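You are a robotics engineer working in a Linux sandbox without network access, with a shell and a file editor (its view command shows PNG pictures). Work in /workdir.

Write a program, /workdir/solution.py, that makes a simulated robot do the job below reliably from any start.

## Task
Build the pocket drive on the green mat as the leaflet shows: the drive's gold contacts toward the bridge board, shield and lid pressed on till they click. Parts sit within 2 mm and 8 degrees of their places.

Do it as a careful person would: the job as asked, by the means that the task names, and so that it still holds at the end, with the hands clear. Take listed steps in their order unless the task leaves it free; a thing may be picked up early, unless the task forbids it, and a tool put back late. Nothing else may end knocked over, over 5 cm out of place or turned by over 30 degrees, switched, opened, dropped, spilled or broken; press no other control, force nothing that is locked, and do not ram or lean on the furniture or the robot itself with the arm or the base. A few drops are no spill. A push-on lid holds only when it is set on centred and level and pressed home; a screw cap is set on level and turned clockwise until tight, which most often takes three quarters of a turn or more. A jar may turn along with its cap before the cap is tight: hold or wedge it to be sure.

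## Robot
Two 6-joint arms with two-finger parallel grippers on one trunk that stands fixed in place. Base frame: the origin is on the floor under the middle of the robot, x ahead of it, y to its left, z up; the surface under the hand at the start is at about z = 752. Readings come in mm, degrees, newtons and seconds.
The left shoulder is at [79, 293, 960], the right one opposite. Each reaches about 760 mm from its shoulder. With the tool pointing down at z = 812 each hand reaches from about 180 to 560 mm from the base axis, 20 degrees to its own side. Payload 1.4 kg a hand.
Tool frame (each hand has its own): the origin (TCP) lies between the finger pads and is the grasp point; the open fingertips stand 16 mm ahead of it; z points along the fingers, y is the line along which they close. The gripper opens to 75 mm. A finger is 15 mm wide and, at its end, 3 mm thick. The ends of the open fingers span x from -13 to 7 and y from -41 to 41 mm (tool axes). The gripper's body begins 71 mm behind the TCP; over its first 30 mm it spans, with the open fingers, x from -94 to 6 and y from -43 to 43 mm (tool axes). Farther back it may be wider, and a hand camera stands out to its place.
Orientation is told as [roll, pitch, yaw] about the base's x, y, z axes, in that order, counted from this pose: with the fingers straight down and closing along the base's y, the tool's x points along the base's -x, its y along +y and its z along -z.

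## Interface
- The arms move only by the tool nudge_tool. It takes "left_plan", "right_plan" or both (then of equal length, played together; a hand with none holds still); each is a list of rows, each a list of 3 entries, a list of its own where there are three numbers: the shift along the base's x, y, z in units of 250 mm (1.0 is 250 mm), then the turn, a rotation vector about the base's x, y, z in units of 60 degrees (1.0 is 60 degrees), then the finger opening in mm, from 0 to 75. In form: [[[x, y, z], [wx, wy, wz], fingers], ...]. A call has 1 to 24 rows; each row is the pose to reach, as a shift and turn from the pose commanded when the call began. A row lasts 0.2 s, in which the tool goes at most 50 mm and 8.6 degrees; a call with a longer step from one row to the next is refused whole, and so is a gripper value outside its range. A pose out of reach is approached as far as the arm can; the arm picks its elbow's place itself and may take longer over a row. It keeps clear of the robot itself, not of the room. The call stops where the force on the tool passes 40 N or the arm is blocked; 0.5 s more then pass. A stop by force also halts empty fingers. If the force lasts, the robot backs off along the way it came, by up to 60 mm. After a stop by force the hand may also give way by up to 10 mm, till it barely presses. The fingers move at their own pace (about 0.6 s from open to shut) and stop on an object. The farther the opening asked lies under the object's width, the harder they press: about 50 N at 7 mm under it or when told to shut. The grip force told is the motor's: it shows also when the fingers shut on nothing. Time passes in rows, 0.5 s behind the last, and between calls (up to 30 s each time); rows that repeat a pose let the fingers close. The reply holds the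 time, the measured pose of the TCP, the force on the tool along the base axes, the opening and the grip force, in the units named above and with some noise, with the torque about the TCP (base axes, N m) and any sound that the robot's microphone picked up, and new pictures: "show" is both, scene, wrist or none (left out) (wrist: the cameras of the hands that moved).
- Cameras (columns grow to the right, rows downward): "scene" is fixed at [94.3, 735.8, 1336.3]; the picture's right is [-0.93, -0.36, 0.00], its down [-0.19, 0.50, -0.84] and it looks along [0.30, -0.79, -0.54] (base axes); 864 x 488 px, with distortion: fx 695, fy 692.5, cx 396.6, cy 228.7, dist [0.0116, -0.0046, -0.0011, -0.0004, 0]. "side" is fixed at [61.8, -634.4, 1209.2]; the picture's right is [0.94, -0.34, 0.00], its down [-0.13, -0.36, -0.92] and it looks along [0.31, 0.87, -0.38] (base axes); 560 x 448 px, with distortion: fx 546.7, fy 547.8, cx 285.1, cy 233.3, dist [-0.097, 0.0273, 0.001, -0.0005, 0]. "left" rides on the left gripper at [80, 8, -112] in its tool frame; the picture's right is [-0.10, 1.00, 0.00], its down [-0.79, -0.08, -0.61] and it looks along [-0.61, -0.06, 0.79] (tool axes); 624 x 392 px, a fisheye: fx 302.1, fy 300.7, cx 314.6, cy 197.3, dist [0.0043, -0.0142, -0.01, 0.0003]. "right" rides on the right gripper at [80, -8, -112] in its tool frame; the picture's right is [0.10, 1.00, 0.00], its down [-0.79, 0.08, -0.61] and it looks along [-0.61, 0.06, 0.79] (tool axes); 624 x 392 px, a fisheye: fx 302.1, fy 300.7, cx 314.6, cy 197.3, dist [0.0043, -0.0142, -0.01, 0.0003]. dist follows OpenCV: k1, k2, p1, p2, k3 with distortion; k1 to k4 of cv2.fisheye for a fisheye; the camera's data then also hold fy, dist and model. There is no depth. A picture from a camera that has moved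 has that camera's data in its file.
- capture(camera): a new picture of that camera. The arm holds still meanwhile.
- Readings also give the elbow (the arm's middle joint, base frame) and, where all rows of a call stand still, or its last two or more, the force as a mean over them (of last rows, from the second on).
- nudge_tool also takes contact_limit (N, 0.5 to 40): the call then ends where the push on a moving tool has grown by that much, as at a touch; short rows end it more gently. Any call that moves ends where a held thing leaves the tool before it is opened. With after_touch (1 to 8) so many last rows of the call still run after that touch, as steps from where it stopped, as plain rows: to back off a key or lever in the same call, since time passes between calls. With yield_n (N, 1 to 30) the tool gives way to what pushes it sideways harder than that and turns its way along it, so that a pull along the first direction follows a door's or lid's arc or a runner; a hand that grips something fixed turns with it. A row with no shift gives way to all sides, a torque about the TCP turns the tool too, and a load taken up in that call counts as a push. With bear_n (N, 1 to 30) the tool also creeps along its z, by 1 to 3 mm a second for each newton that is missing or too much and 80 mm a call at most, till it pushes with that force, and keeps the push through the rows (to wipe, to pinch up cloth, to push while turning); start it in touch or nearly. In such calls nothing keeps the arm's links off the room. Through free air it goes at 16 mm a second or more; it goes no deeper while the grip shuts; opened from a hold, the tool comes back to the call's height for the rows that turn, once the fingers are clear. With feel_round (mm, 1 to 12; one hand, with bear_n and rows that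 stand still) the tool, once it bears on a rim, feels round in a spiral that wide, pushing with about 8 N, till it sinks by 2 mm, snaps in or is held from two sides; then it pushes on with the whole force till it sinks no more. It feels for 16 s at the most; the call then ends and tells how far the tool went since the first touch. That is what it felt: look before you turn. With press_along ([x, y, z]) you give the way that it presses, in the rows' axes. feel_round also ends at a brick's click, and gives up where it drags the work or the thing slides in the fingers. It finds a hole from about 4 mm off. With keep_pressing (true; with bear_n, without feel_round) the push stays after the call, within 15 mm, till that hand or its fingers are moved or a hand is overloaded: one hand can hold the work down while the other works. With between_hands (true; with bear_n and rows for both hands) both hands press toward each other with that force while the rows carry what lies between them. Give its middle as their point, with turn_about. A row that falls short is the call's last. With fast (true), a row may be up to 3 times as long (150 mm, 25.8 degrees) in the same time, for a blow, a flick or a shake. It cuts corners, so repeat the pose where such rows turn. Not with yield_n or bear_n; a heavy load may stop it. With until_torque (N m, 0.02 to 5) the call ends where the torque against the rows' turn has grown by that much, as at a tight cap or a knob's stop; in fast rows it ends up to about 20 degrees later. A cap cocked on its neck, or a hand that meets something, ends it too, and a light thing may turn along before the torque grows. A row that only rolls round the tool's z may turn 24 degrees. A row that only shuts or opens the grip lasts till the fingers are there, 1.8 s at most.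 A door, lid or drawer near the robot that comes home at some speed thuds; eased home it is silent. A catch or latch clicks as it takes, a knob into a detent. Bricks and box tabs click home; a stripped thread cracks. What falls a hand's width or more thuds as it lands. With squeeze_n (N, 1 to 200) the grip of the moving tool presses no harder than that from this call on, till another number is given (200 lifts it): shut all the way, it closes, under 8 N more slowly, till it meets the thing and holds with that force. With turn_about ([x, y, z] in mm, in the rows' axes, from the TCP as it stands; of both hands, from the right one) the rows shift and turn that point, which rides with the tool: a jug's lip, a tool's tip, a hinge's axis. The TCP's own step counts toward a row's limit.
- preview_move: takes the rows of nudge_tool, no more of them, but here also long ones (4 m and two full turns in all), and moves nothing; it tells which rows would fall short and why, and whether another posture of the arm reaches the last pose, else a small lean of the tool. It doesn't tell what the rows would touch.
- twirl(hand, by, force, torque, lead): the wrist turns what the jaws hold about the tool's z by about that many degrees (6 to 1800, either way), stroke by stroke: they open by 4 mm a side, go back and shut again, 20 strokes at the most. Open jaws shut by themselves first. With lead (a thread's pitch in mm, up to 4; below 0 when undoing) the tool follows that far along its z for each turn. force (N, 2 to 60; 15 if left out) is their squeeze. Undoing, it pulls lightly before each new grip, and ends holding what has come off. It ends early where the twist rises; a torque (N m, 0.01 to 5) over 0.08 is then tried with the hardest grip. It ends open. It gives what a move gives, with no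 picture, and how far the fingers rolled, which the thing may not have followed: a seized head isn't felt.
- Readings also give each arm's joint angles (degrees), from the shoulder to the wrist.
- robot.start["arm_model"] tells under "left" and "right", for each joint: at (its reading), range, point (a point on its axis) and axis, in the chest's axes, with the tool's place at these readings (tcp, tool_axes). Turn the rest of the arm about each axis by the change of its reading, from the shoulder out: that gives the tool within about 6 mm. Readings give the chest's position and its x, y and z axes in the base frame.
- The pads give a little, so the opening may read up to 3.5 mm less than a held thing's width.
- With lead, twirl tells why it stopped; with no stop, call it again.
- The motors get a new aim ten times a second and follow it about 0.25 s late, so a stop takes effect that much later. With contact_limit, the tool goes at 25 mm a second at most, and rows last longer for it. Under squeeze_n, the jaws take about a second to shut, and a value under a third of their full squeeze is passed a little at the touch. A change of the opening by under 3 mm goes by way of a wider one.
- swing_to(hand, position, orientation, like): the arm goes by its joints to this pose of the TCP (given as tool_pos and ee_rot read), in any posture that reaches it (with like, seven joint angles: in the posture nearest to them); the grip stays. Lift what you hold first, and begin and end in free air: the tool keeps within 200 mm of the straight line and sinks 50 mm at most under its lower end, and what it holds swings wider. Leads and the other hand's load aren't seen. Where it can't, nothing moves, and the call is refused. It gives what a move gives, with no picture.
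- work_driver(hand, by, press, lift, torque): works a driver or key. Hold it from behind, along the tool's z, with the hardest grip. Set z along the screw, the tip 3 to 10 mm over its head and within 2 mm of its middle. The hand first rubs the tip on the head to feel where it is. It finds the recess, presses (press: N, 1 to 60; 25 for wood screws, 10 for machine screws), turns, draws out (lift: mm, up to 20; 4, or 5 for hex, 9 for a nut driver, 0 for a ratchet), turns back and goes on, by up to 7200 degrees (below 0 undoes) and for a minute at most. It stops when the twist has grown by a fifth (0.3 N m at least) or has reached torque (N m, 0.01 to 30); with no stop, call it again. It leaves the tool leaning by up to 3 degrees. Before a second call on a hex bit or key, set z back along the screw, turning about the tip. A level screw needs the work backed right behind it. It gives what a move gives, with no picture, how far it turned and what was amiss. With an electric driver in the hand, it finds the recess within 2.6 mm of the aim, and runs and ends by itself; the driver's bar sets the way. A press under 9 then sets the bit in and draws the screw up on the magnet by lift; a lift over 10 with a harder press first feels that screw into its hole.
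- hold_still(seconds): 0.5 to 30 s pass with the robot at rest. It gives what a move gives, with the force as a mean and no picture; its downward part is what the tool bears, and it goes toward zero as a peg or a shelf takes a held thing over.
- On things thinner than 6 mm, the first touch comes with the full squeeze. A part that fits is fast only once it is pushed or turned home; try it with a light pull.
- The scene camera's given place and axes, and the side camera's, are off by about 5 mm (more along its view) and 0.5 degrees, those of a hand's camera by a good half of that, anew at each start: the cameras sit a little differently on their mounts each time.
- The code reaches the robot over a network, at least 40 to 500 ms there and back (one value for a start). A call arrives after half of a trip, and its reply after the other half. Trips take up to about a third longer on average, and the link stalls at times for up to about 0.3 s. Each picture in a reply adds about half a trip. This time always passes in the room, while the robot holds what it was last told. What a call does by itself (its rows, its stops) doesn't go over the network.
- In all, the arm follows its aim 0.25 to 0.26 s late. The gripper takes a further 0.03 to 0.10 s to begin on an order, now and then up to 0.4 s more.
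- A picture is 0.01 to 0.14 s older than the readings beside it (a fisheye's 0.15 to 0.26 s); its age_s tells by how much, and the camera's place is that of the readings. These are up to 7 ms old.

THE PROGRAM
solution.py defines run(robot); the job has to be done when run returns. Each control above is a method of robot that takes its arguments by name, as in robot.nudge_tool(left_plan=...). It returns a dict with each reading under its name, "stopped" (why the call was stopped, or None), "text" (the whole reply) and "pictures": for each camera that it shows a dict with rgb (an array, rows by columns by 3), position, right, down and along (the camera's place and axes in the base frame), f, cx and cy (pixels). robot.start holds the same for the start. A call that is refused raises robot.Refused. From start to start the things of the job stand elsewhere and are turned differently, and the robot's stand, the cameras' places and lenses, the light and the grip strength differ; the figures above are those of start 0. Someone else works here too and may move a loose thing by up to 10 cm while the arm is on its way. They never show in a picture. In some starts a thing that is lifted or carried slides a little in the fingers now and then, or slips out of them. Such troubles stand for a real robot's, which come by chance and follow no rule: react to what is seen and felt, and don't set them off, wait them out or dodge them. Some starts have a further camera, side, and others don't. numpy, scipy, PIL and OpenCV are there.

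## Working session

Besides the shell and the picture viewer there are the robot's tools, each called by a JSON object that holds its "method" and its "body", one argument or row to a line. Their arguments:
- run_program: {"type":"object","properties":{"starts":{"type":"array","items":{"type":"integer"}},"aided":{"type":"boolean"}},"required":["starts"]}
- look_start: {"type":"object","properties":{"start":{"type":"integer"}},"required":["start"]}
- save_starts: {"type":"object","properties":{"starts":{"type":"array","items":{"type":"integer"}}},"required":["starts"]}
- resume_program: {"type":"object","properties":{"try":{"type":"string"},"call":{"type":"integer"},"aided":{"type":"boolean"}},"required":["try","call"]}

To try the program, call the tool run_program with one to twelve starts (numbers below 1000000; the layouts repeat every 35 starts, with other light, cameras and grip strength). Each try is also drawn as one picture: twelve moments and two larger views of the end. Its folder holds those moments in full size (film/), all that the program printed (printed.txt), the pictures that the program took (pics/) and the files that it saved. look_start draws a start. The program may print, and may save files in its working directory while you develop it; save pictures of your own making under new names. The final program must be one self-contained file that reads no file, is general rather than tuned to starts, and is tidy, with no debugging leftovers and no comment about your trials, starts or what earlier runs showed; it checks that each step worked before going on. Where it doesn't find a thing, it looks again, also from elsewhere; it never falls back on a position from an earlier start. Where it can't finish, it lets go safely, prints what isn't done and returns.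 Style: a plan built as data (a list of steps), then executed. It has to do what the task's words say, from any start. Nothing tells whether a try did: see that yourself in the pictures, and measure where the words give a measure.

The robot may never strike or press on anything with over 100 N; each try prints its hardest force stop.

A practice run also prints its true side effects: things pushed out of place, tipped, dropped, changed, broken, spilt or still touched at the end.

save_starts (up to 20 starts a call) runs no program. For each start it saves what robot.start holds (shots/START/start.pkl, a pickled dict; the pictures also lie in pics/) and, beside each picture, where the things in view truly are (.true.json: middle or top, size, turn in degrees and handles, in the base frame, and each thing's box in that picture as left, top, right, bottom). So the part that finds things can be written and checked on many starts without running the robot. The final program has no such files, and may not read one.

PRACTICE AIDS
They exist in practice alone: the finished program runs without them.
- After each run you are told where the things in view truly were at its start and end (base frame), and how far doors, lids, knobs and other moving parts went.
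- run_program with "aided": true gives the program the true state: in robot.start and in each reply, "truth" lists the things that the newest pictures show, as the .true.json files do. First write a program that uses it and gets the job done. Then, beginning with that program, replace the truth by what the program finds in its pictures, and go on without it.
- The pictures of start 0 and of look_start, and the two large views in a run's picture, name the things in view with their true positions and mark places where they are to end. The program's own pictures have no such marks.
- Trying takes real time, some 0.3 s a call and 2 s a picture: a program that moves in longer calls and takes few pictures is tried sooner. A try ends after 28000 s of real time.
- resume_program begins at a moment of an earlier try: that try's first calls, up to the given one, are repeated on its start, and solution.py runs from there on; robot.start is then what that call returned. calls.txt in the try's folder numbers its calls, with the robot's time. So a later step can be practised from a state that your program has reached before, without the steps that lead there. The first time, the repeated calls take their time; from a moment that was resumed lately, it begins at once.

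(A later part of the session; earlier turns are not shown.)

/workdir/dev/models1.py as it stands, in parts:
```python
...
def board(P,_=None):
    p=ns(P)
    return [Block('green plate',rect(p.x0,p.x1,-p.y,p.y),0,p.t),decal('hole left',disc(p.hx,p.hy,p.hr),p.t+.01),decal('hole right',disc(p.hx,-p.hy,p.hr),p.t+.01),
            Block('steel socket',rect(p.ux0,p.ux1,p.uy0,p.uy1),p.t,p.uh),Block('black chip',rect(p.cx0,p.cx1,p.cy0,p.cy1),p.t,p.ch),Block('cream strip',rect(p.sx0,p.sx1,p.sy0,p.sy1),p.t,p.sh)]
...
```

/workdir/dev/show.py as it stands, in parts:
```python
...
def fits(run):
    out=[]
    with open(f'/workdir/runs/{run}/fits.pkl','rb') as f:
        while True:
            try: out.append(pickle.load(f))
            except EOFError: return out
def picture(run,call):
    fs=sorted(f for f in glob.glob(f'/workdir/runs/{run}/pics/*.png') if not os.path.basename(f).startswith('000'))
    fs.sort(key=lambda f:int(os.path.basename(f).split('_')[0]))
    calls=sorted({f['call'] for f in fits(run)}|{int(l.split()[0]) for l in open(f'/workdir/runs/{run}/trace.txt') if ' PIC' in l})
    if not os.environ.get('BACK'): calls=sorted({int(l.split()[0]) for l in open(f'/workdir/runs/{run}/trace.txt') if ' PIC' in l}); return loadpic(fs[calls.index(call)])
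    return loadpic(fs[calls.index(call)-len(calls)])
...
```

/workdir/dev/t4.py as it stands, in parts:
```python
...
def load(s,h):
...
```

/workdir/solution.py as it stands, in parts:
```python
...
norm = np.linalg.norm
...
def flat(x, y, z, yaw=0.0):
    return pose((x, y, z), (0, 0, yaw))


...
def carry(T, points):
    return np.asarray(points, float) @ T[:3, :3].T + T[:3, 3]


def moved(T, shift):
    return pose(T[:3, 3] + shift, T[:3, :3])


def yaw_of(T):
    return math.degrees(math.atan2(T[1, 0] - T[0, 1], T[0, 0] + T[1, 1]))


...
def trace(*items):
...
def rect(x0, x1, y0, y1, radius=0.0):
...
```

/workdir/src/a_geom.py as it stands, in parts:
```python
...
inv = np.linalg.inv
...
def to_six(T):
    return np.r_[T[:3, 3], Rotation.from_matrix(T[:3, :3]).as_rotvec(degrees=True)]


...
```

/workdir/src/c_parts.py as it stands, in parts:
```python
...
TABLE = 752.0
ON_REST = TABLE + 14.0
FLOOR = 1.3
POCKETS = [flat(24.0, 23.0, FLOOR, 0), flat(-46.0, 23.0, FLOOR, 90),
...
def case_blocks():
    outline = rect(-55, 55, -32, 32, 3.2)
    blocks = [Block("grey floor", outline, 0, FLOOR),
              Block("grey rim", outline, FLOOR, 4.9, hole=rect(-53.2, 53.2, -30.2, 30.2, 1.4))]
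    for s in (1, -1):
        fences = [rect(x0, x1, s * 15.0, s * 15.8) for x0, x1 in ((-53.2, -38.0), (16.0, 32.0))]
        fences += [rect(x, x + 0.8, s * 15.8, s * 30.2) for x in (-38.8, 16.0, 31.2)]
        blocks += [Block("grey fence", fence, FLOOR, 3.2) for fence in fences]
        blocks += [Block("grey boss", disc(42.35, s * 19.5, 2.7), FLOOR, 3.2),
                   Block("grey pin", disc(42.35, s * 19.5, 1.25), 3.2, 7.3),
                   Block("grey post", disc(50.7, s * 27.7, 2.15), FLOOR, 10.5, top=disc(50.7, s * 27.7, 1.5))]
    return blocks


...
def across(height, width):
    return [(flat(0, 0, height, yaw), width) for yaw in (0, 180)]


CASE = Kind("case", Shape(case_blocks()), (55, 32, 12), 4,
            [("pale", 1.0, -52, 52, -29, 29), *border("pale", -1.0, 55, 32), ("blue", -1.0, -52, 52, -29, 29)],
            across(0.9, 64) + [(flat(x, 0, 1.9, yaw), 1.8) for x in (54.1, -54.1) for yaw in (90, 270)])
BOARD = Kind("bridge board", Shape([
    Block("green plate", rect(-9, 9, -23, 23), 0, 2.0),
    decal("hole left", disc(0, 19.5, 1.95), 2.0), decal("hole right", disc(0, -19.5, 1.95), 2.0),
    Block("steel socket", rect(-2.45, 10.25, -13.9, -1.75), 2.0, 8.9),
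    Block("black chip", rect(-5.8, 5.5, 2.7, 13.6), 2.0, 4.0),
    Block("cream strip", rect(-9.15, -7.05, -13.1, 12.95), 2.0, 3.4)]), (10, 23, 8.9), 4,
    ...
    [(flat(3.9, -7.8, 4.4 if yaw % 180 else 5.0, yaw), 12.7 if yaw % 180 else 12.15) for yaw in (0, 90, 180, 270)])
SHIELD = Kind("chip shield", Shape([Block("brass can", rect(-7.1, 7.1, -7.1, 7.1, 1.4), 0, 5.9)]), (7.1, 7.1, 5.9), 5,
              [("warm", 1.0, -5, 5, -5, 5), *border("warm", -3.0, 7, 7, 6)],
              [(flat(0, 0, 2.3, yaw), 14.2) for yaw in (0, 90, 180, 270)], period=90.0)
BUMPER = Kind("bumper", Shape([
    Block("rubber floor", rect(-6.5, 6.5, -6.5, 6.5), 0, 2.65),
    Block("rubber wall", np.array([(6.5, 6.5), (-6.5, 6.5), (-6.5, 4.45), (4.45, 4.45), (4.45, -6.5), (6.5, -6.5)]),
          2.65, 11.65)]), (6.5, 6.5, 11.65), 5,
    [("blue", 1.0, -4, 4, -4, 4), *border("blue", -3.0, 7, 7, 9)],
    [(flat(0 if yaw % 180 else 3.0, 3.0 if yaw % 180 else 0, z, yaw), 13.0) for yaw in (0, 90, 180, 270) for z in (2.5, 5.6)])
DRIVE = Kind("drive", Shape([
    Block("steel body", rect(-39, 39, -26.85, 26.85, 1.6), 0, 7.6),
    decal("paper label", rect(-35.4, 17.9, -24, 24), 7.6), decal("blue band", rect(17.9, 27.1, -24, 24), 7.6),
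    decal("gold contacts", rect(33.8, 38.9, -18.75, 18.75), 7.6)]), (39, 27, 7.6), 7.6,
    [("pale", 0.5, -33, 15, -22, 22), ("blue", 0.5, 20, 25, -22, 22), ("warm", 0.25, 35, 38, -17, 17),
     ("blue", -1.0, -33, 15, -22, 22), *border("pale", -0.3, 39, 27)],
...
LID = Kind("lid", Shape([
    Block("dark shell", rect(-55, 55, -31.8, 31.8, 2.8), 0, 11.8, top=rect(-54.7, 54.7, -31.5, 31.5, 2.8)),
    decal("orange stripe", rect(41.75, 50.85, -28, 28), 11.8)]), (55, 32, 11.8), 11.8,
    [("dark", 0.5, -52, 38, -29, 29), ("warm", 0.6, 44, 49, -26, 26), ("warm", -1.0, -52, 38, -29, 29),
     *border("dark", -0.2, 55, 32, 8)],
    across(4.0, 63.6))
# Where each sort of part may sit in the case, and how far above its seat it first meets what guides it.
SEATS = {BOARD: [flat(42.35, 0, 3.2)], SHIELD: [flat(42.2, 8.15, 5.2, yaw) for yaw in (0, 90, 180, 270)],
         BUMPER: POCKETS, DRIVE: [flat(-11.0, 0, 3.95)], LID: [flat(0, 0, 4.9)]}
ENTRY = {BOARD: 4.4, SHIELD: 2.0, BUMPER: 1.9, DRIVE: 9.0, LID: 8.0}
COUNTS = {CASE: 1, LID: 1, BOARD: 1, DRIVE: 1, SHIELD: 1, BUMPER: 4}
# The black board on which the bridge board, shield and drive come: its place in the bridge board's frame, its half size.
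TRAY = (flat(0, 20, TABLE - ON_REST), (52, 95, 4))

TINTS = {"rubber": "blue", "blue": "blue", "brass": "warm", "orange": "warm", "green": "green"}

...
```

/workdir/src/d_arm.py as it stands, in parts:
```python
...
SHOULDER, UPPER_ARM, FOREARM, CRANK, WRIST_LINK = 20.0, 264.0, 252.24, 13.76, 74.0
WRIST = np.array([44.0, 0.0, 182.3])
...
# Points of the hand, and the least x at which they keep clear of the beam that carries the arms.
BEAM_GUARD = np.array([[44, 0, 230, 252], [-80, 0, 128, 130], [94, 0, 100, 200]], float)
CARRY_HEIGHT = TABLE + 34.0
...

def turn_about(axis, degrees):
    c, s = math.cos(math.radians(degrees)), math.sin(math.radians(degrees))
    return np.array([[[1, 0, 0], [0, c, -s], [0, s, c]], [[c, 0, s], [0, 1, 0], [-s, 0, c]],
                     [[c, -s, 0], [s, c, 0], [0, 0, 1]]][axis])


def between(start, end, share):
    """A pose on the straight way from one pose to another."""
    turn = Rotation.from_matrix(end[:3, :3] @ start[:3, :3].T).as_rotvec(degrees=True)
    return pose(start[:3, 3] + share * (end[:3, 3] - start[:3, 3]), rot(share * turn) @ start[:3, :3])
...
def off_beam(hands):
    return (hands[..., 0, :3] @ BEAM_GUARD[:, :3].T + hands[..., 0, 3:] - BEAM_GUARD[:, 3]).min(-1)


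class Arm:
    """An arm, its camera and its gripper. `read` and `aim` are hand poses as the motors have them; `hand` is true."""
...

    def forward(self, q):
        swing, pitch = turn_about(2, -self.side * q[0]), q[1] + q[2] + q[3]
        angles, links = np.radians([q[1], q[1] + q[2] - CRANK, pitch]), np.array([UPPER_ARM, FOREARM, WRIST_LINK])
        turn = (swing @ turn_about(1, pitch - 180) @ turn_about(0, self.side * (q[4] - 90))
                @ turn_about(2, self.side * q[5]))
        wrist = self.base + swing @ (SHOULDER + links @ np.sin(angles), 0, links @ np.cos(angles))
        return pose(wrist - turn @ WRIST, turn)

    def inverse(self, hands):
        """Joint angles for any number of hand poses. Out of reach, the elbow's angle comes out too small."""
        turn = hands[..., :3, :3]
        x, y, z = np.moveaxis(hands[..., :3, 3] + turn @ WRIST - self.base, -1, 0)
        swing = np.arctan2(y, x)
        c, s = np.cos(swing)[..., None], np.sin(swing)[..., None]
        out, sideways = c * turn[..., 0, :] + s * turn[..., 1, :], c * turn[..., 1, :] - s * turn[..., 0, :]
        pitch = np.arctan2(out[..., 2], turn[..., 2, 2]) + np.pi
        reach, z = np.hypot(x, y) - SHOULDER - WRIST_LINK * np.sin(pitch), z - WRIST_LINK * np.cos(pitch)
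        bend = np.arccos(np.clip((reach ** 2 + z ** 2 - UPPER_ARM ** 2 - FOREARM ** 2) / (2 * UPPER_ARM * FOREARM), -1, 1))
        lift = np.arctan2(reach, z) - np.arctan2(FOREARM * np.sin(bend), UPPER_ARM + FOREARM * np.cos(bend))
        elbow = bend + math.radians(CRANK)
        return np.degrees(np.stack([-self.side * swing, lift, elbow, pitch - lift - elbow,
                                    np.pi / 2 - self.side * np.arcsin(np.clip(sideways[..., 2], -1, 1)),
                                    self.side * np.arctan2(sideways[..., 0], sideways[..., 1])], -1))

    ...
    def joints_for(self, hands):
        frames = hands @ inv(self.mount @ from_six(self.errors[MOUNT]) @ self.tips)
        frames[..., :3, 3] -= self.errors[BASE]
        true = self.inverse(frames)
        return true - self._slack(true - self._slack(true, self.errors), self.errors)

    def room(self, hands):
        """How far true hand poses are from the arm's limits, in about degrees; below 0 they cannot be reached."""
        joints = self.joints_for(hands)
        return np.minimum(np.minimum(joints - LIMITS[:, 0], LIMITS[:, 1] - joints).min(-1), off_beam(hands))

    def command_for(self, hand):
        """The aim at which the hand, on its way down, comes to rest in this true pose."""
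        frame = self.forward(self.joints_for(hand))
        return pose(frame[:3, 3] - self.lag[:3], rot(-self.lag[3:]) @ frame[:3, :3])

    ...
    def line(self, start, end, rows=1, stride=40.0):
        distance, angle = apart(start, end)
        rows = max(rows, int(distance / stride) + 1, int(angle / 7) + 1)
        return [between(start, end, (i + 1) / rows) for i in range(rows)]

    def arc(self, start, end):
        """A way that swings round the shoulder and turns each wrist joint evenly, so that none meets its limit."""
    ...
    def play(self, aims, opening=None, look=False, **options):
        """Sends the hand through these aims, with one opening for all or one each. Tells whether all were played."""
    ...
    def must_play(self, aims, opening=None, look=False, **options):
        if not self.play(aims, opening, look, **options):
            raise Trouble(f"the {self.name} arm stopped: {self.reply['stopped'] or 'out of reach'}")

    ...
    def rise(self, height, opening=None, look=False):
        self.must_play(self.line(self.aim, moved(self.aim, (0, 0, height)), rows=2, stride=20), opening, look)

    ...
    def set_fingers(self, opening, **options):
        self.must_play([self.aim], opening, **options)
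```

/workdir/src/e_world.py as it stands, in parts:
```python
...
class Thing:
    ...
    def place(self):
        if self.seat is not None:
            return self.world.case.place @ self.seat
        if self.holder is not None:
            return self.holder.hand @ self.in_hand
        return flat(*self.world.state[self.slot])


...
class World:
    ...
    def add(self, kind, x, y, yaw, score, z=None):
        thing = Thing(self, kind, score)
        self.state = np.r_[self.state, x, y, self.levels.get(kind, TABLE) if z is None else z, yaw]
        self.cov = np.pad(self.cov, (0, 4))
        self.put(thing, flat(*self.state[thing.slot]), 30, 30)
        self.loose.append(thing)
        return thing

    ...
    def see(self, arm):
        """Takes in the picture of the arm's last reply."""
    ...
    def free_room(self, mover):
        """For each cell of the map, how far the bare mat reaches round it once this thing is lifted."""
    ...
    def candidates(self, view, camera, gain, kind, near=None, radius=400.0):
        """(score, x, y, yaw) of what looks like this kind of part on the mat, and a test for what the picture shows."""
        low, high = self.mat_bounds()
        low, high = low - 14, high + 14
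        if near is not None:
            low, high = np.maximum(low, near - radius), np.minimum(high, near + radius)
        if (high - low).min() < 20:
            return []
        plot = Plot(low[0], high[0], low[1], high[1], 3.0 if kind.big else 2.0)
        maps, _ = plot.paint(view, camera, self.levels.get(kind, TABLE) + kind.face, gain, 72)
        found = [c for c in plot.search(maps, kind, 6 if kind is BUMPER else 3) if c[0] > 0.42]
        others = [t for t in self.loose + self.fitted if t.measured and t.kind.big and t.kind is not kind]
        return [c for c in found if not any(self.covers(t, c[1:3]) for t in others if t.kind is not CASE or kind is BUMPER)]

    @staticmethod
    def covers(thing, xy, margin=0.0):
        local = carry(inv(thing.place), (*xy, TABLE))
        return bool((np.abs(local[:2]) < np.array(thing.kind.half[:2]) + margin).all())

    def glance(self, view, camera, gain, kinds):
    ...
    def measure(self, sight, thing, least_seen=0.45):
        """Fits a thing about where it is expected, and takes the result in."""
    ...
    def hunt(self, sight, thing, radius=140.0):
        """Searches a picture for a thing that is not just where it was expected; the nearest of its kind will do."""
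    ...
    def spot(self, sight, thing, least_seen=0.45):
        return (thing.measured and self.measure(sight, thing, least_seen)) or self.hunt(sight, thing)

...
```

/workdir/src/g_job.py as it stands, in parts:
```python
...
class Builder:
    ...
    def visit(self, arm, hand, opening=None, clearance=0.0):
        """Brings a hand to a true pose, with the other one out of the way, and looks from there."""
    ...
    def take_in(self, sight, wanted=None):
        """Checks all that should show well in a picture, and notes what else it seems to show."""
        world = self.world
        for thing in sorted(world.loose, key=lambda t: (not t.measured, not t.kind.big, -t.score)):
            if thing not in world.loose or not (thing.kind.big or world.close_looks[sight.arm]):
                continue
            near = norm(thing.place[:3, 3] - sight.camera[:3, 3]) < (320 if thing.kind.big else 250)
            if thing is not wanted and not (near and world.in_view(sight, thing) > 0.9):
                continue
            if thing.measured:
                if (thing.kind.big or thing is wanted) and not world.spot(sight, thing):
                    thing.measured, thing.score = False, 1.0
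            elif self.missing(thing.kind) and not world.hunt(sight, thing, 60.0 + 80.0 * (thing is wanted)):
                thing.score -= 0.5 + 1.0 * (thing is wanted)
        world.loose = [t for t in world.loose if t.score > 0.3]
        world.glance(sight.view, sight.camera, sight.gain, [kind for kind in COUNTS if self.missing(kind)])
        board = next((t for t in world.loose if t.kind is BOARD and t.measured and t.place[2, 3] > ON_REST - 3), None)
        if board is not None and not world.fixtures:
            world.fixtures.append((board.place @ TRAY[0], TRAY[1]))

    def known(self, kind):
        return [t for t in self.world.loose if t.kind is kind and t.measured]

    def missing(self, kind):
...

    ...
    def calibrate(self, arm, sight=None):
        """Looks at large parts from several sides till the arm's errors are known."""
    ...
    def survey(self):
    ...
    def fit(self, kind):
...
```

View /workdir/view/s1.png

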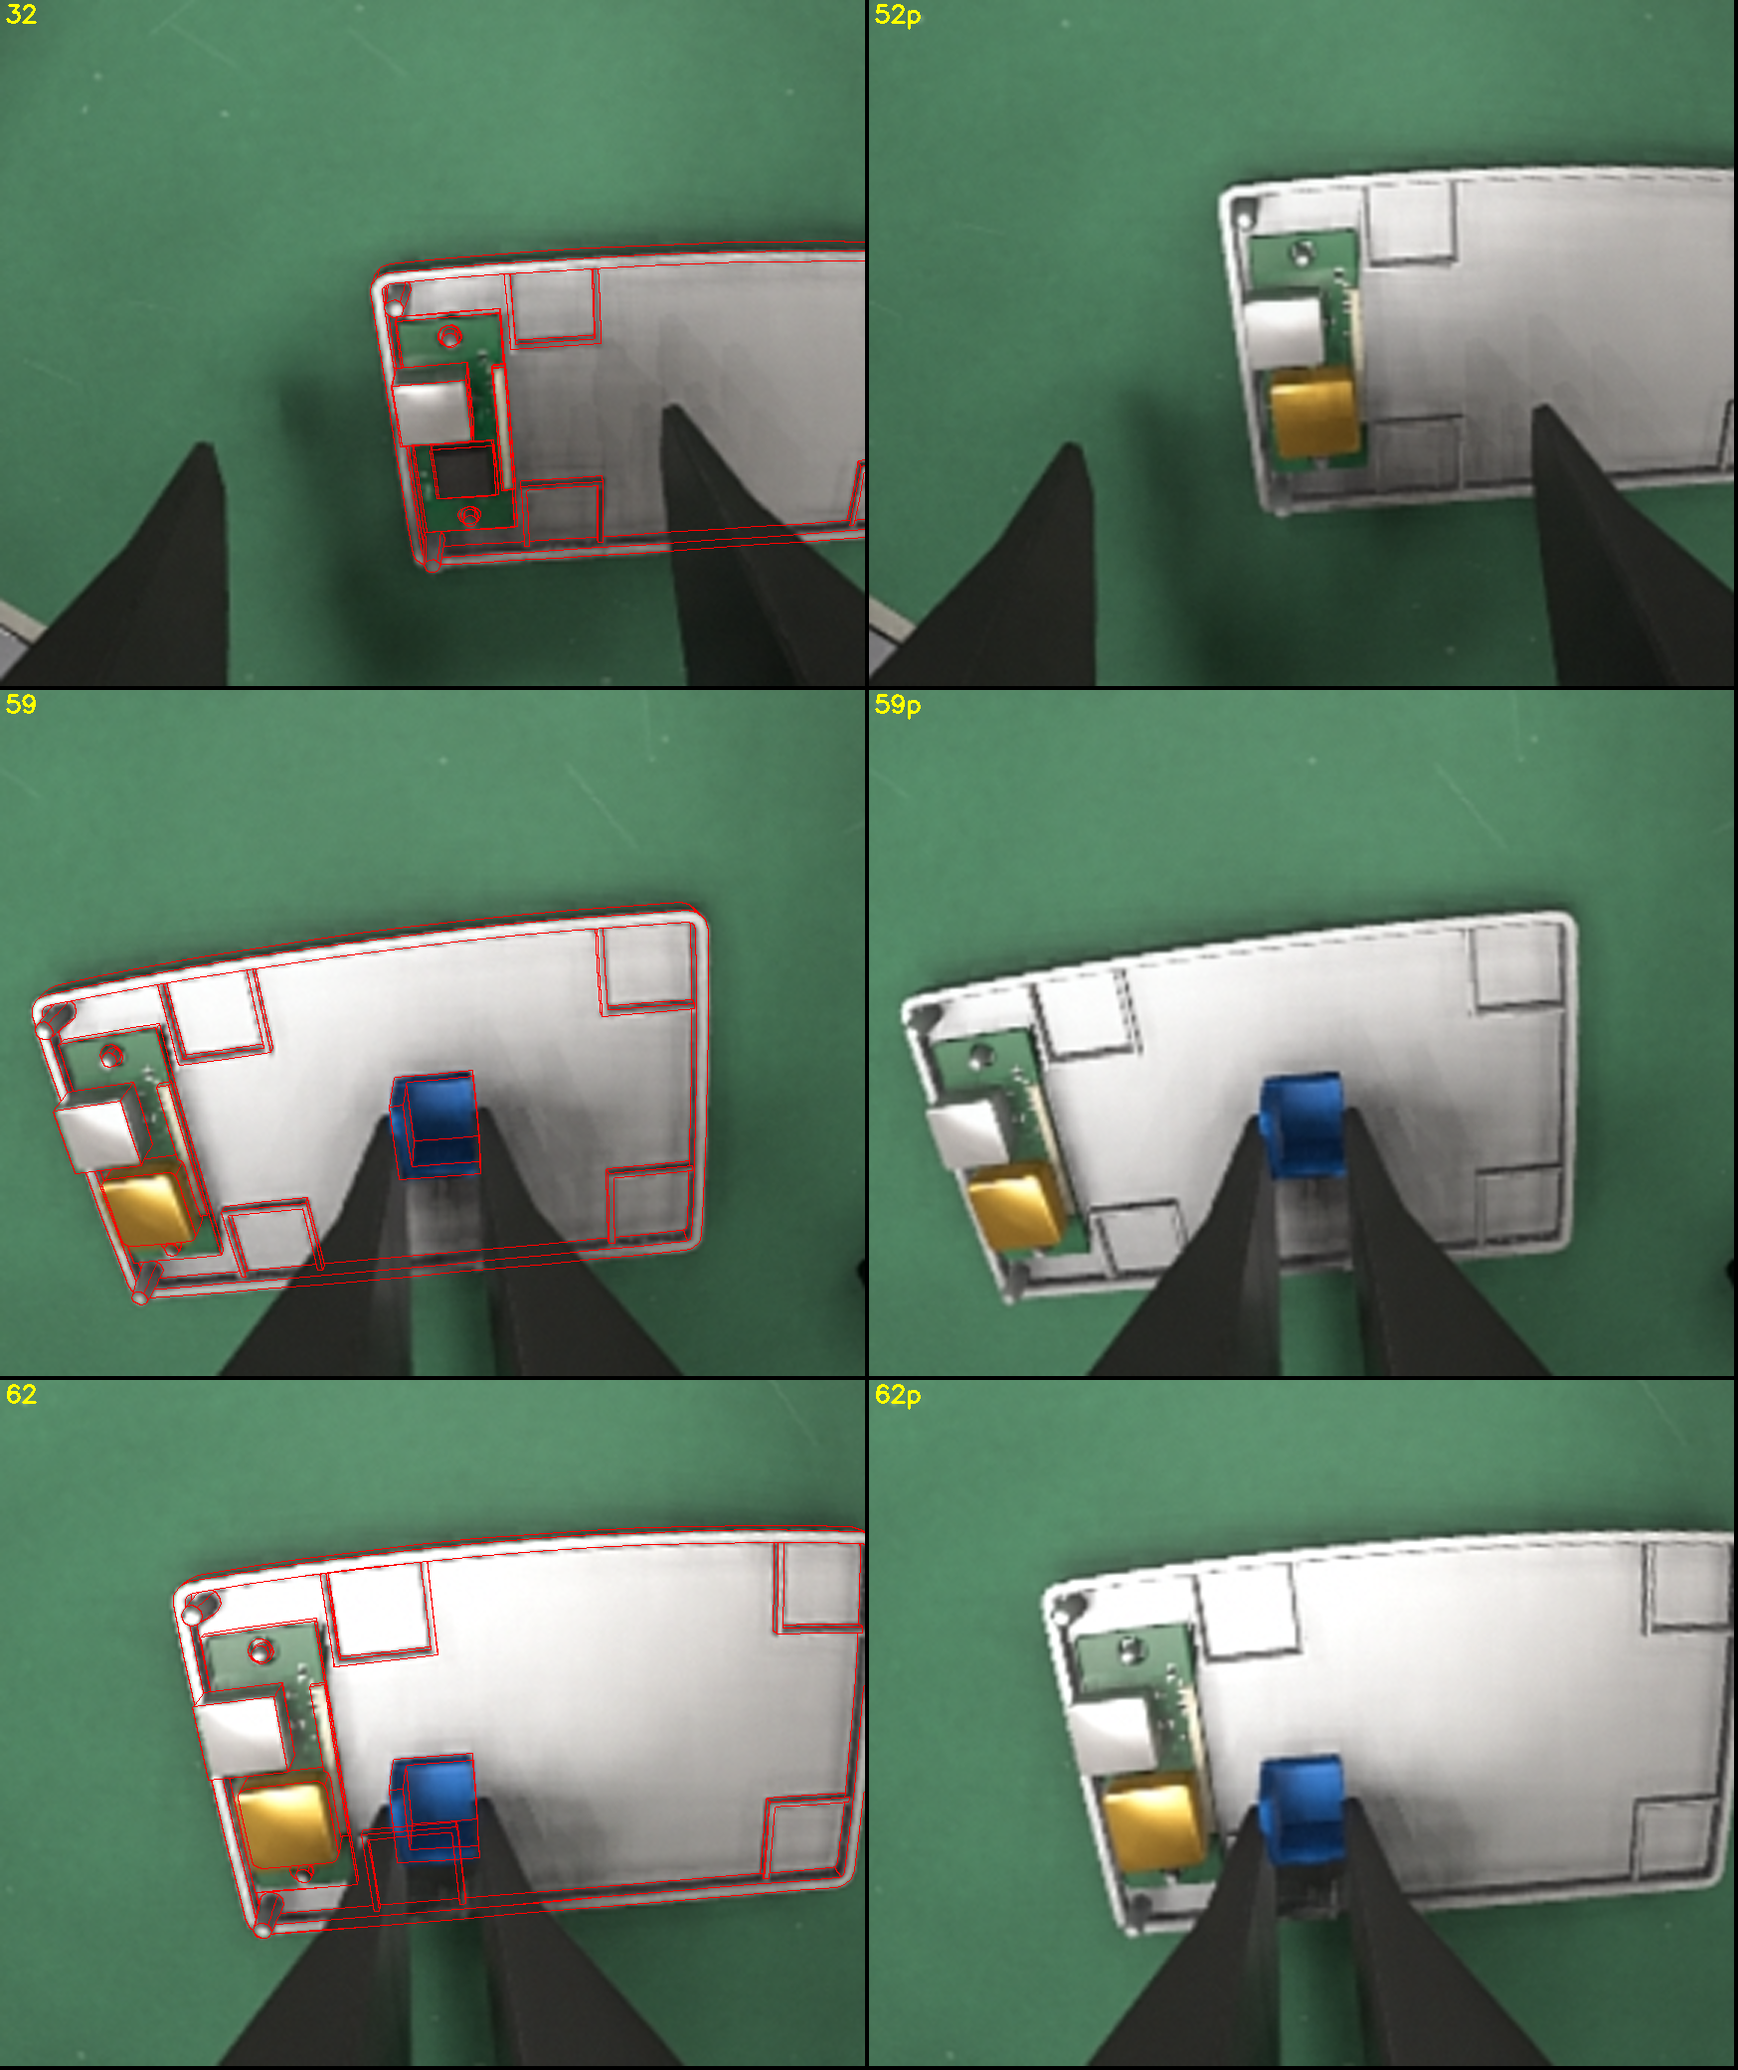

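```bash
cd /workdir/dev && cat > t27.py <<'E'
from show import *
class Fake: pass
rb=Fake(); rb.start=pickle.load(open('/workdir/shots/2/start.pkl','rb')); a=Arm(rb,'left')
os.environ['BACK']='1'
for f in fits('012_start2'):
    if f['call']>=18 and f['tag']=='measure case':
        v=picture('012_start2',f['call']); read=v.told@inv(a.mount); q=a.inverse(read); hand=f['camera']@f['tips']
        print(f['call'],to_six(read),q,to_six(hand),a.inverse(f['camera']@inv(a.mount))-q)
E
python t27.py; python - <<'E'
import pickle
st=pickle.load(open('/workdir/shots/2/start.pkl','rb'))
for j in st['arm_model']['left']['joints'] if 'joints' in st['arm_model']['left'] else [st['arm_model']['left']]: print(j)
print(st['left_joint angles'],st['left_tool_pos'],st['chest position'])
E
```

```text
23 [319.73 -78.35 781.18  -5.33  -4.63 -42.76] [53.7  53.41 68.13 51.86 88.02 11.  ] [309.81 -49.47 776.03  -1.66   1.32 -43.87] [-1.07  1.85 -0.83  5.95 -0.26 -2.16]
24 [318.27 -77.03 762.62  -5.28  -4.68 -43.1 ] [53.79 54.56 70.41 48.41 88.08 10.75] [309.35 -48.59 756.85  -1.5    1.14 -44.14] [-1.07  2.17 -1.33  6.07 -0.09 -2.09]
27 [ 278.08 -117.43  765.55   -6.03   -4.45  -44.06] [60.17 57.06 64.93 50.95 88.06 16.17] [272.05 -87.7  759.02  -1.73   0.95 -45.03] [-1.09  2.03 -1.03  5.86 -0.16 -2.04]
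28 [ 278.06 -117.21  764.74   -6.01   -4.45  -44.08] [60.17 57.1  65.06 50.8  88.07 16.15] [273.23 -86.96 757.94  -1.89   1.01 -45.17] [-1.29  2.06 -1.01  5.78 -0.33 -2.36]
32 [ 278.1  -115.74  782.51   -5.77   -4.08  -44.04] [60.06 55.84 63.27 54.28 88.02 16.08] [273.38 -85.78 776.07  -1.74   1.47 -45.2 ] [-1.32  2.07 -1.05  5.84 -0.4  -2.44]
38 [326.55 -78.43 777.82  -3.47  -5.18 -41.47] [53.66 55.26 65.37 53.27 89.9  12.15] [318.33 -50.28 771.41  -0.03   0.72 -42.81] [-1.25  2.26 -1.33  5.86 -0.45 -2.44]
39 [326.62 -78.49 759.83  -2.99  -4.38 -41.44] [53.64 57.94 64.6  52.28 89.87 12.18] [318.33 -50.06 753.9    0.49   1.49 -42.79] [-1.23  2.29 -1.43  5.93 -0.38 -2.46]
42 [ 294.42 -123.97  766.22   -3.59   -4.13  -42.01] [59.41 63.24 52.78 58.63 89.76 17.39] [288.39 -93.67 759.44   0.48   1.37 -43.31] [-1.2   2.02 -0.87  5.65 -0.36 -2.37]
43 [ 291.   -125.07  765.75   -3.58   -4.01  -42.01] [59.79 63.16 53.06 58.52 89.73 17.76] [286.65 -94.06 759.39   0.46   1.46 -43.26] [-1.41  2.   -0.93  5.69 -0.4  -2.54]
44 [ 289.59 -125.38  763.85   -3.62   -3.99  -41.96] [59.92 63.14 53.55 58.05 89.7  17.95] [285.8  -94.16 757.72   0.34   1.53 -43.2 ] [-1.51  2.   -0.98  5.73 -0.51 -2.63]
52 [ 289.45 -126.17  779.23   -3.27   -3.72  -42.12] [60.03 62.97 50.34 61.84 89.8  17.89] [285.37 -95.17 773.45   0.73   1.86 -43.33] [-1.46  2.   -0.99  5.82 -0.5  -2.55]
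58 [325.86 -80.58 780.99  -3.46  -4.59 -44.05] [53.94 56.11 63.05 55.25 89.5   9.88] [318.52 -51.82 774.67  -0.15   1.4  -45.55] [-1.33  2.28 -1.32  5.87 -0.46 -2.72]
59 [326.17 -79.26 763.31  -2.89  -2.43 -44.19] [53.59 60.03 59.92 56.57 88.83  9.42] [318.21 -50.62 758.21   0.37   3.62 -45.63] [-1.26  2.33 -1.52  6.05 -0.41 -2.66]
62 [ 318.5  -119.89  762.72   -2.2    -0.26  -43.31] [56.61 76.76 27.19 74.61 88.38 13.31] [311.9  -89.61 756.87   1.38   5.64 -44.68] [-1.26  3.19 -3.11  6.82 -0.41 -2.66]
{'at': [31.01, 15.86, 0.0, 81.93, 81.79, 89.59, 30.73], 'range': [[-148.0, 173.0], [-88.0, 118.0], [0.0, 0.0], [2.0, 175.0], [-88.0, 88.0], [2.0, 178.0], [-118.0, 118.0]], 'point': [[60.0, 300.0, -40.9], [77.1, 289.7, 0.0], [77.1, 289.7, 0.0], [139.0, 252.5, 253.9], [354.0, 123.3, 280.2], [388.3, 102.7, 206.5], [354.6, 122.7, 170.9]], 'axis': [[0.0, 0.0, -1.0], [0.5152, 0.8571, 0.0], [0.0, 0.0, 0.0], [0.5152, 0.8571, 0.0], [0.5152, 0.8571, 0.0], [0.8571, -0.5151, 0.0073], [-0.0026, 0.0099, 0.9999]], 'slides': [False, False, False, False, False, False, False], 'tcp': [310.9, 121.6, 39.8], 'tool_axes': [[-1.0, 0.0048, -0.0026], [0.0048, 0.9999, -0.0099], [0.0026, -0.0099, -0.9999]]}
[31.0, 15.9, 0.0, 81.9, 81.8, 89.6, 30.7] [311.0, 121.6, 999.8] [0.0, 0.1, 960.1]
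```

```bash
cd /workdir && python - <<'E'
p='src/c_parts.py'; s=open(p).read()
def rep(a,b,n=1):
    global s
    assert a in s,a
    s=s.replace(a,b)
rep("FLOOR = 1.3","FLOOR = 2.3")
rep('FLOOR, 4.9, hole','FLOOR, 5.9, hole'); rep('fence, FLOOR, 3.2)','fence, FLOOR, 4.2)'); rep('2.7), FLOOR, 3.2)','2.7), FLOOR, 4.2)')
rep('1.25), 3.2, 7.3)','1.25), 4.2, 8.3)'); rep('FLOOR, 10.5,','FLOOR, 11.5,')
rep("(55, 32, 12), 4,","(55, 32, 12), 5,")
rep("across(0.9, 64) + [(flat(x, 0, 1.9, yaw)","across(1.5, 64) + [(flat(x, 0, 2.9, yaw)")
rep("rect(-7.1, 7.1, -7.1, 7.1, 1.4), 0, 5.9)]), (7.1, 7.1, 5.9)","rect(-7.1, 7.1, -7.1, 7.1, 1.4), 0, 6.4)]), (7.1, 7.1, 6.4)")
rep("flat(0, 0, 2.3, yaw), 14.2)","flat(0, 0, 2.8, yaw), 14.2)")
rep("rect(-6.5, 6.5, -6.5, 6.5), 0, 2.65)","rect(-6.5, 6.5, -6.5, 6.5), 0, 2.8)"); rep("2.65, 11.65)]), (6.5, 6.5, 11.65)","2.8, 11.8)]), (6.5, 6.5, 11.8)")
rep("1.6), 0, 7.6)","1.6), 0, 7.9)"); s=s.replace("7.6)","7.9)").replace("7.9), 7.6,","7.9), 7.9,")
rep("flat(42.35, 0, 3.2)","flat(42.35, 0, 4.2)"); rep("8.15, 5.2, yaw","8.15, 6.2, yaw"); rep("flat(-11.0, 0, 3.95)","flat(-11.0, 0, 5.1)"); rep("flat(0, 0, 4.9)","flat(0, 0, 5.9)")
rep('''TINTS = {''','''ON_TRAY = {DRIVE: flat(0, 70, 0), BOARD: flat(0, 0, 0), SHIELD: flat(0, -50, 0)}

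TINTS = {''')
open(p,'w').write(s)

p='src/d_arm.py'; s=open(p).read()
rep('''def turn_about(axis, degrees):
    c, s = math.cos(math.radians(degrees)), math.sin(math.radians(degrees))
    return np.array([[[1, 0, 0], [0, c, -s], [0, s, c]], [[c, 0, s], [0, 1, 0], [-s, 0, c]],
                     [[c, -s, 0], [s, c, 0], [0, 0, 1]]][axis])
''','''def turn_about(axis, degrees):
    """Rotation matrices about one axis, for any number of angles."""
    angle, (i, j) = np.radians(degrees), ((1, 2), (2, 0), (0, 1))[axis]
    turn = np.zeros((*np.shape(angle), 3, 3))
    turn[..., axis, axis] = 1
    turn[..., i, i] = turn[..., j, j] = np.cos(angle)
    turn[..., j, i], turn[..., i, j] = np.sin(angle), -np.sin(angle)
    return turn
''')
i=s.index('    def forward'); j=s.index('    def inverse')
s=s[:i]+'''    def forward(self, joints):
        """Hand poses for any number of sets of joint angles."""
        q = np.moveaxis(joints, -1, 0)
        swing, pitch = turn_about(2, -self.side * q[0]), q[1] + q[2] + q[3]
        angles, links = np.radians(np.stack([q[1], q[1] + q[2] - CRANK, pitch], -1)), (UPPER_ARM, FOREARM, WRIST_LINK)
        hands = np.zeros((*np.shape(pitch), 4, 4))
        turn = hands[..., :3, :3] = (swing @ turn_about(1, pitch - 180) @ turn_about(0, self.side * (q[4] - 90))
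                                     @ turn_about(2, self.side * q[5]))
        out, up = (SHOULDER + np.sin(angles) @ links)[..., None], (np.cos(angles) @ links)[..., None]
        hands[..., :3, 3], hands[..., 3, 3] = self.base + swing[..., 0] * out + swing[..., 2] * up - turn @ WRIST, 1
        return hands

'''+s[j:]
rep("LIMITS[:, 1] - joints).min(-1), off_beam(hands))","LIMITS[:, 1] - joints).min(-1), off_beam(self.forward(joints)))")
rep("[-80, 0, 128, 130]","[-80, 0, 128, 136]")
open(p,'w').write(s)

p='src/e_world.py'; s=open(p).read()
rep('''        others = [t for t in self.loose + self.fitted if t.measured and t.kind.big and t.kind is not kind]
        return [c for c in found if not any(self.covers(t, c[1:3]) for t in others if t.kind is not CASE or kind is BUMPER)]

    @staticmethod
    def covers(thing, xy, margin=0.0):
        local = carry(inv(thing.place), (*xy, TABLE))
        return bool((np.abs(local[:2]) < np.array(thing.kind.half[:2]) + margin).all())
''','''        return [c for c in found if not self.taken(c[1:3], kind)]

    def taken(self, xy, kind):
        """Whether a known part of another kind lies at a spot."""
        return any((np.abs(carry(inv(t.place), (*xy, TABLE))[:2]) < np.add(t.kind.half[:2], 4)).all()
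                   for t in self.loose if t.measured and t.kind is not kind and t.holder is None)
''')
open(p,'w').write(s)

p='src/g_job.py'; s=open(p).read()
rep('''            elif self.missing(thing.kind) and not world.hunt(sight, thing, 60.0 + 80.0 * (thing is wanted)):
                thing.score -= 0.5 + 1.0 * (thing is wanted)
        world.loose = [t for t in world.loose if t.score > 0.3]
''','''            elif self.missing(thing.kind) and not world.taken(thing.place[:2, 3], thing.kind):
                if not world.hunt(sight, thing, 50.0 + 90.0 * (thing is wanted)):
                    thing.score -= 0.5 + 1.0 * (thing is wanted)
        world.loose = [t for t in world.loose if t.measured or (
            t.score > 0.3 and self.missing(t.kind) and not world.taken(t.place[:2, 3], t.kind))]
''')
rep('''        board = next((t for t in world.loose if t.kind is BOARD and t.measured and t.place[2, 3] > ON_REST - 3), None)
        if board is not None and not world.fixtures:
            world.fixtures.append((board.place @ TRAY[0], TRAY[1]))
''','''        lead = next((t for kind in (BOARD, DRIVE) for t in self.known(kind) if t.place[2, 3] > ON_REST - 3), None)
        if lead is not None:
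            frame = lead.place @ inv(ON_TRAY[lead.kind])
            for kind in (kind for kind in ON_TRAY if self.missing(kind) and not world.fixtures):
                world.add(kind, *(frame @ ON_TRAY[kind])[:2, 3], yaw_of(frame), 1.95)
            world.fixtures = [(frame @ TRAY[0], TRAY[1])]
''')
open(p,'w').write(s)
p='src/c_parts.py'; s=open(p).read()
rep("COUNTS = {CASE: 1, LID: 1, BOARD: 1, DRIVE: 1,","COUNTS = {CASE: 1, LID: 1, DRIVE: 1, BOARD: 1,")
open(p,'w').write(s)
E
grep -n "7\.9" src/c_parts.py; cat > dev/x1.py <<'E'


def run(robot):
    import pickle
    b = Builder(robot); w = b.world
    b.survey()
    rng = np.random.default_rng(0)
    case = w.case
    arm = min(w.arms, key=lambda a: norm(a.base[:2] - case.place[:2, 3]))
    b.calibrate(arm)
    # B: landings on the mat next to the case
    room = w.free_room(w.loose[-1]); best = None
    for yaw in range(0, 360, 15):
        for d in (55, 65, 80):
            H = flat(*case.place[:2, 3], TABLE, yaw) @ flat(d, 0, 0)
            c = np.round((H[:2, 3] - w.plot.corner) / 4).astype(int)
            if room[c[0], c[1]] > 16:
                cost = d / 20 - min(arm.room(H), 35) / 10 + abs(arm.joints_for(H)[5]) / 100
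                if best is None or cost < best[0]: best = (cost, H)
    H = best[1]
    s = b.visit(arm, moved(H, (0, 0, 20)), 75.0); w.spot(s, case)
    arm.set_fingers(12.0)
    base = arm.command_for(H)
    out = H[:3, 3] - arm.base; out[2] = 0; out /= norm(out); tang = np.cross((0, 0, 1), out)
    T0 = case.place; rec = []
    for method in ("plain", "wind", "high", "windhigh"):
        for i in range(9):
            jit = np.r_[rng.uniform(-1.2, 1.2, 2), 0]
            goal = moved(base, jit - (0, 0, 4))
            hop = 18 if "high" in method else 10
            above = moved(goal, (0, 0, hop))
            rows = [moved(arm.aim, (0, 0, hop / 2)), moved(arm.aim, (0, 0, hop))]
            if "wind" in method:
                rows += [moved(above, 5 * tang + (0, 0, 2))] * 2
            rows += [above] * 2 + arm.line(above, goal, stride=11)
            arm.must_play(rows, look=True)
            s = w.see(arm); fit = w.measure(s, case, 0.2)
            if fit is None: continue
            true = T0 @ inv(fit.T) @ arm.tips
            R = np.array([out, tang, (0, 0, 1)])
            trace("LAND", method, "jit", R @ jit, "read-cmd", R @ (arm.read[:3, 3] - goal[:3, 3]), "true-H-jit", R @ (true[:3, 3] - H[:3, 3] - jit), "F", R @ arm.force)
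    arm.rise(30)
    # A: stretch
    q = arm.joints.copy(); q[0] = 35; q[4] = 90; q[5] = 0
    for elbow in (60, 48, 42, 38, 35, 32, 29, 26, 23):
        q[2] = elbow
        for lift in np.arange(30, 90, 0.1):
            q[1] = lift; q[3] = 176 - lift - elbow
            if arm.forward(q)[2, 3] < TABLE + 60: break
        top = arm.forward(q)
        if elbow == 60: arm.rise(30); arm.play(arm.arc(arm.aim, top))
        trace("STRETCH", elbow)
        arm.play(arm.line(arm.aim, top) + [top])
        arm.play(arm.line(arm.aim, moved(top, (0, 0, -15)), rows=2))
        arm.play([arm.aim])
        arm.play(arm.line(arm.aim, top, rows=2))
        if not arm.play([arm.aim]): break
E
cat src/[a-z]_*.py dev/x1.py > solution.py
```

```text
100:    Block("steel body", rect(-39, 39, -26.85, 26.85, 1.6), 0, 7.9),
101:    decal("paper label", rect(-35.4, 17.9, -24, 24), 7.9), decal("blue band", rect(17.9, 27.1, -24, 24), 7.9),
102:    decal("gold contacts", rect(33.8, 38.9, -18.75, 18.75), 7.9)]), (39, 27, 7.9), 7.9,
```

{"method": "run_program", "body": {
  "starts": [0,2,31],
  "aided": true
}}

```text
start 0: the program ran to its end; ended at 210 s after 101 calls; force stops 0; side effects: none; picture: runs/013_start0/film.png
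truly, at the start (base frame, mm): lower case half middle [381.0, -3.0, 758.0], turned -84.0 degrees; blue corner bumper middle [455.0, 75.0, 758.0], turned 170.0 degrees; blue corner bumper middle [414.0, 108.0, 758.0], turned 45.0 degrees; blue corner bumper middle [375.0, 150.0, 758.0], turned -99.0 degrees; blue corner bumper middle [292.0, -11.0, 758.0], turned -88.0 degrees; green bridge board middle [270.0, 246.0, 770.0], turned -91.0 degrees; small bare drive middle [340.0, 245.0, 770.0], turned -91.0 degrees; brass chip shield middle [220.0, 248.0, 769.0], turned -91.0 degrees; ribbed case lid middle [472.0, -73.0, 758.0], turned -83.0 degrees; parts board middle [290.0, 247.0, 761.0], turned -91.0 degrees; donor board middle [265.0, -235.0, 770.0], turned -90.0 degrees; board rest middle [265.0, -235.0, 759.0], turned -90.0 degrees; burnt board middle [450.0, -230.0, 756.0], turned -90.0 degrees; head stack middle [275.0, 423.0, 773.0], turned -90.0 degrees; brass thumb screw middle [240.0, -380.0, 773.0], turned -90.0 degrees; screw rest middle [240.0, -380.0, 759.0], turned -90.0 degrees
truly, at the end (base frame, mm): lower case half middle [381.0, -3.0, 758.0], turned -84.0 degrees; blue corner bumper middle [455.0, 75.0, 758.0], turned 170.0 degrees; blue corner bumper middle [414.0, 108.0, 758.0], turned 45.0 degrees; blue corner bumper middle [375.0, 150.0, 758.0], turned -99.0 degrees; blue corner bumper middle [292.0, -11.0, 758.0], turned -88.0 degrees; green bridge board middle [270.0, 246.0, 770.0], turned -91.0 degrees; small bare drive middle [340.0, 245.0, 770.0], turned -91.0 degrees; brass chip shield middle [220.0, 248.0, 769.0], turned -91.0 degrees; ribbed case lid middle [472.0, -73.0, 758.0], turned -83.0 degrees; head stack middle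 [275.0, 423.0, 773.0], turned -90.0 degrees; blue magnet yoke middle [275.0, 486.0, 769.0], turned -90.0 degrees; parts board middle [275.0, 470.0, 764.0], turned -90.0 degrees; burnt board middle [450.0, -230.0, 756.0], turned -90.0 degrees; silver magnet yoke middle [275.0, 528.0, 771.0], turned -90.0 degrees; parts board middle [290.0, 247.0, 761.0], turned -91.0 degrees; leaflet middle [694.0, 101.0, 883.0], turned -93.0 degrees

start 2: the program ran to its end; ended at 253 s after 104 calls; force stops 0; side effects: none; picture: runs/013_start2/film.png
truly, at the start (base frame, mm): lower case half middle [325.0, -59.0, 758.0], turned -136.0 degrees; blue corner bumper middle [313.0, 45.0, 758.0], turned -105.0 degrees; blue corner bumper middle [447.0, -88.0, 758.0], turned -163.0 degrees; blue corner bumper middle [510.0, -70.0, 758.0], turned 24.0 degrees; blue corner bumper middle [228.0, 50.0, 758.0], turned 174.0 degrees; green bridge board middle [331.0, 169.0, 770.0], turned -79.0 degrees; small bare drive middle [400.0, 183.0, 770.0], turned -79.0 degrees; brass chip shield middle [282.0, 160.0, 769.0], turned -79.0 degrees; ribbed case lid middle [462.0, 23.0, 758.0], turned -101.0 degrees; parts board middle [350.0, 173.0, 761.0], turned -79.0 degrees; donor board middle [265.0, -285.0, 770.0], turned -90.0 degrees; board rest middle [265.0, -285.0, 759.0], turned -90.0 degrees; head stack middle [275.0, 373.0, 773.0], turned -90.0 degrees; burnt board middle [450.0, -280.0, 756.0], turned -90.0 degrees; parts board middle [275.0, 420.0, 764.0], turned -90.0 degrees; blue magnet yoke middle [275.0, 436.0, 769.0], turned -90.0 degrees
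truly, at the end (base frame, mm): lower case half middle [325.0, -59.0, 758.0], turned -136.0 degrees; blue corner bumper middle [313.0, 45.0, 758.0], turned -105.0 degrees; blue corner bumper middle [447.0, -88.0, 758.0], turned -163.0 degrees; blue corner bumper middle [510.0, -70.0, 758.0], turned 24.0 degrees; blue corner bumper middle [228.0, 50.0, 758.0], turned 174.0 degrees; green bridge board middle [331.0, 169.0, 770.0], turned -79.0 degrees; small bare drive middle [400.0, 183.0, 770.0], turned -79.0 degrees; brass chip shield middle [282.0, 160.0, 769.0], turned -79.0 degrees; ribbed case lid middle [462.0, 23.0, 758.0], turned -101.0 degrees; head stack middle [275.0, 373.0, 773.0], turned -90.0 degrees; blue magnet yoke middle [275.0, 436.0, 769.0], turned -90.0 degrees; parts board middle [275.0, 420.0, 764.0], turned -90.0 degrees; silver magnet yoke middle [275.0, 478.0, 771.0], turned -90.0 degrees; parts board middle [350.0, 173.0, 761.0], turned -79.0 degrees; clear service cover middle [445.0, 420.0, 773.0], turned -90.0 degrees; burnt board middle [450.0, -280.0, 756.0], turned -90.0 degrees

start 31: the program ran to its end; ended at 223 s after 98 calls; force stops 0; side effects: none; picture: runs/013_start31/film.png
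truly, at the start (base frame, mm): lower case half middle [272.0, -28.0, 758.0], turned 74.0 degrees; blue corner bumper middle [313.0, 115.0, 758.0], turned -178.0 degrees; blue corner bumper middle [414.0, 32.0, 758.0], turned -96.0 degrees; blue corner bumper middle [262.0, 61.0, 758.0], turned -29.0 degrees; blue corner bumper middle [462.0, 20.0, 758.0], turned -113.0 degrees; green bridge board middle [427.0, 143.0, 770.0], turned -78.0 degrees; small bare drive middle [495.0, 158.0, 770.0], turned -78.0 degrees; brass chip shield middle [378.0, 133.0, 769.0], turned -78.0 degrees; ribbed case lid middle [445.0, -95.0, 758.0], turned -46.0 degrees; parts board middle [446.0, 148.0, 761.0], turned -78.0 degrees; head stack middle [325.0, 373.0, 773.0], turned -90.0 degrees; donor board middle [315.0, -285.0, 770.0], turned -90.0 degrees; board rest middle [315.0, -285.0, 759.0], turned -90.0 degrees; parts board middle [325.0, 420.0, 764.0], turned -90.0 degrees; blue magnet yoke middle [325.0, 436.0, 769.0], turned -90.0 degrees; silver magnet yoke middle [325.0, 478.0, 771.0], turned -90.0 degrees
truly, at the end (base frame, mm): lower case half middle [272.0, -28.0, 758.0], turned 74.0 degrees; blue corner bumper middle [313.0, 115.0, 758.0], turned -178.0 degrees; blue corner bumper middle [414.0, 32.0, 758.0], turned -96.0 degrees; blue corner bumper middle [262.0, 61.0, 758.0], turned -29.0 degrees; blue corner bumper middle [462.0, 20.0, 758.0], turned -113.0 degrees; green bridge board middle [427.0, 143.0, 770.0], turned -78.0 degrees; small bare drive middle [495.0, 158.0, 770.0], turned -78.0 degrees; brass chip shield middle [378.0, 133.0, 769.0], turned -78.0 degrees; ribbed case lid middle [445.0, -95.0, 758.0], turned -46.0 degrees; parts board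 middle [446.0, 148.0, 761.0], turned -78.0 degrees; head stack middle [325.0, 373.0, 773.0], turned -90.0 degrees; blue magnet yoke middle [325.0, 436.0, 769.0], turned -90.0 degrees; parts board middle [325.0, 420.0, 764.0], turned -90.0 degrees; silver magnet yoke middle [325.0, 478.0, 771.0], turned -90.0 degrees; clear service cover middle [495.0, 420.0, 773.0], turned -90.0 degrees; burnt board middle [500.0, -280.0, 756.0], turned -90.0 degrees
```

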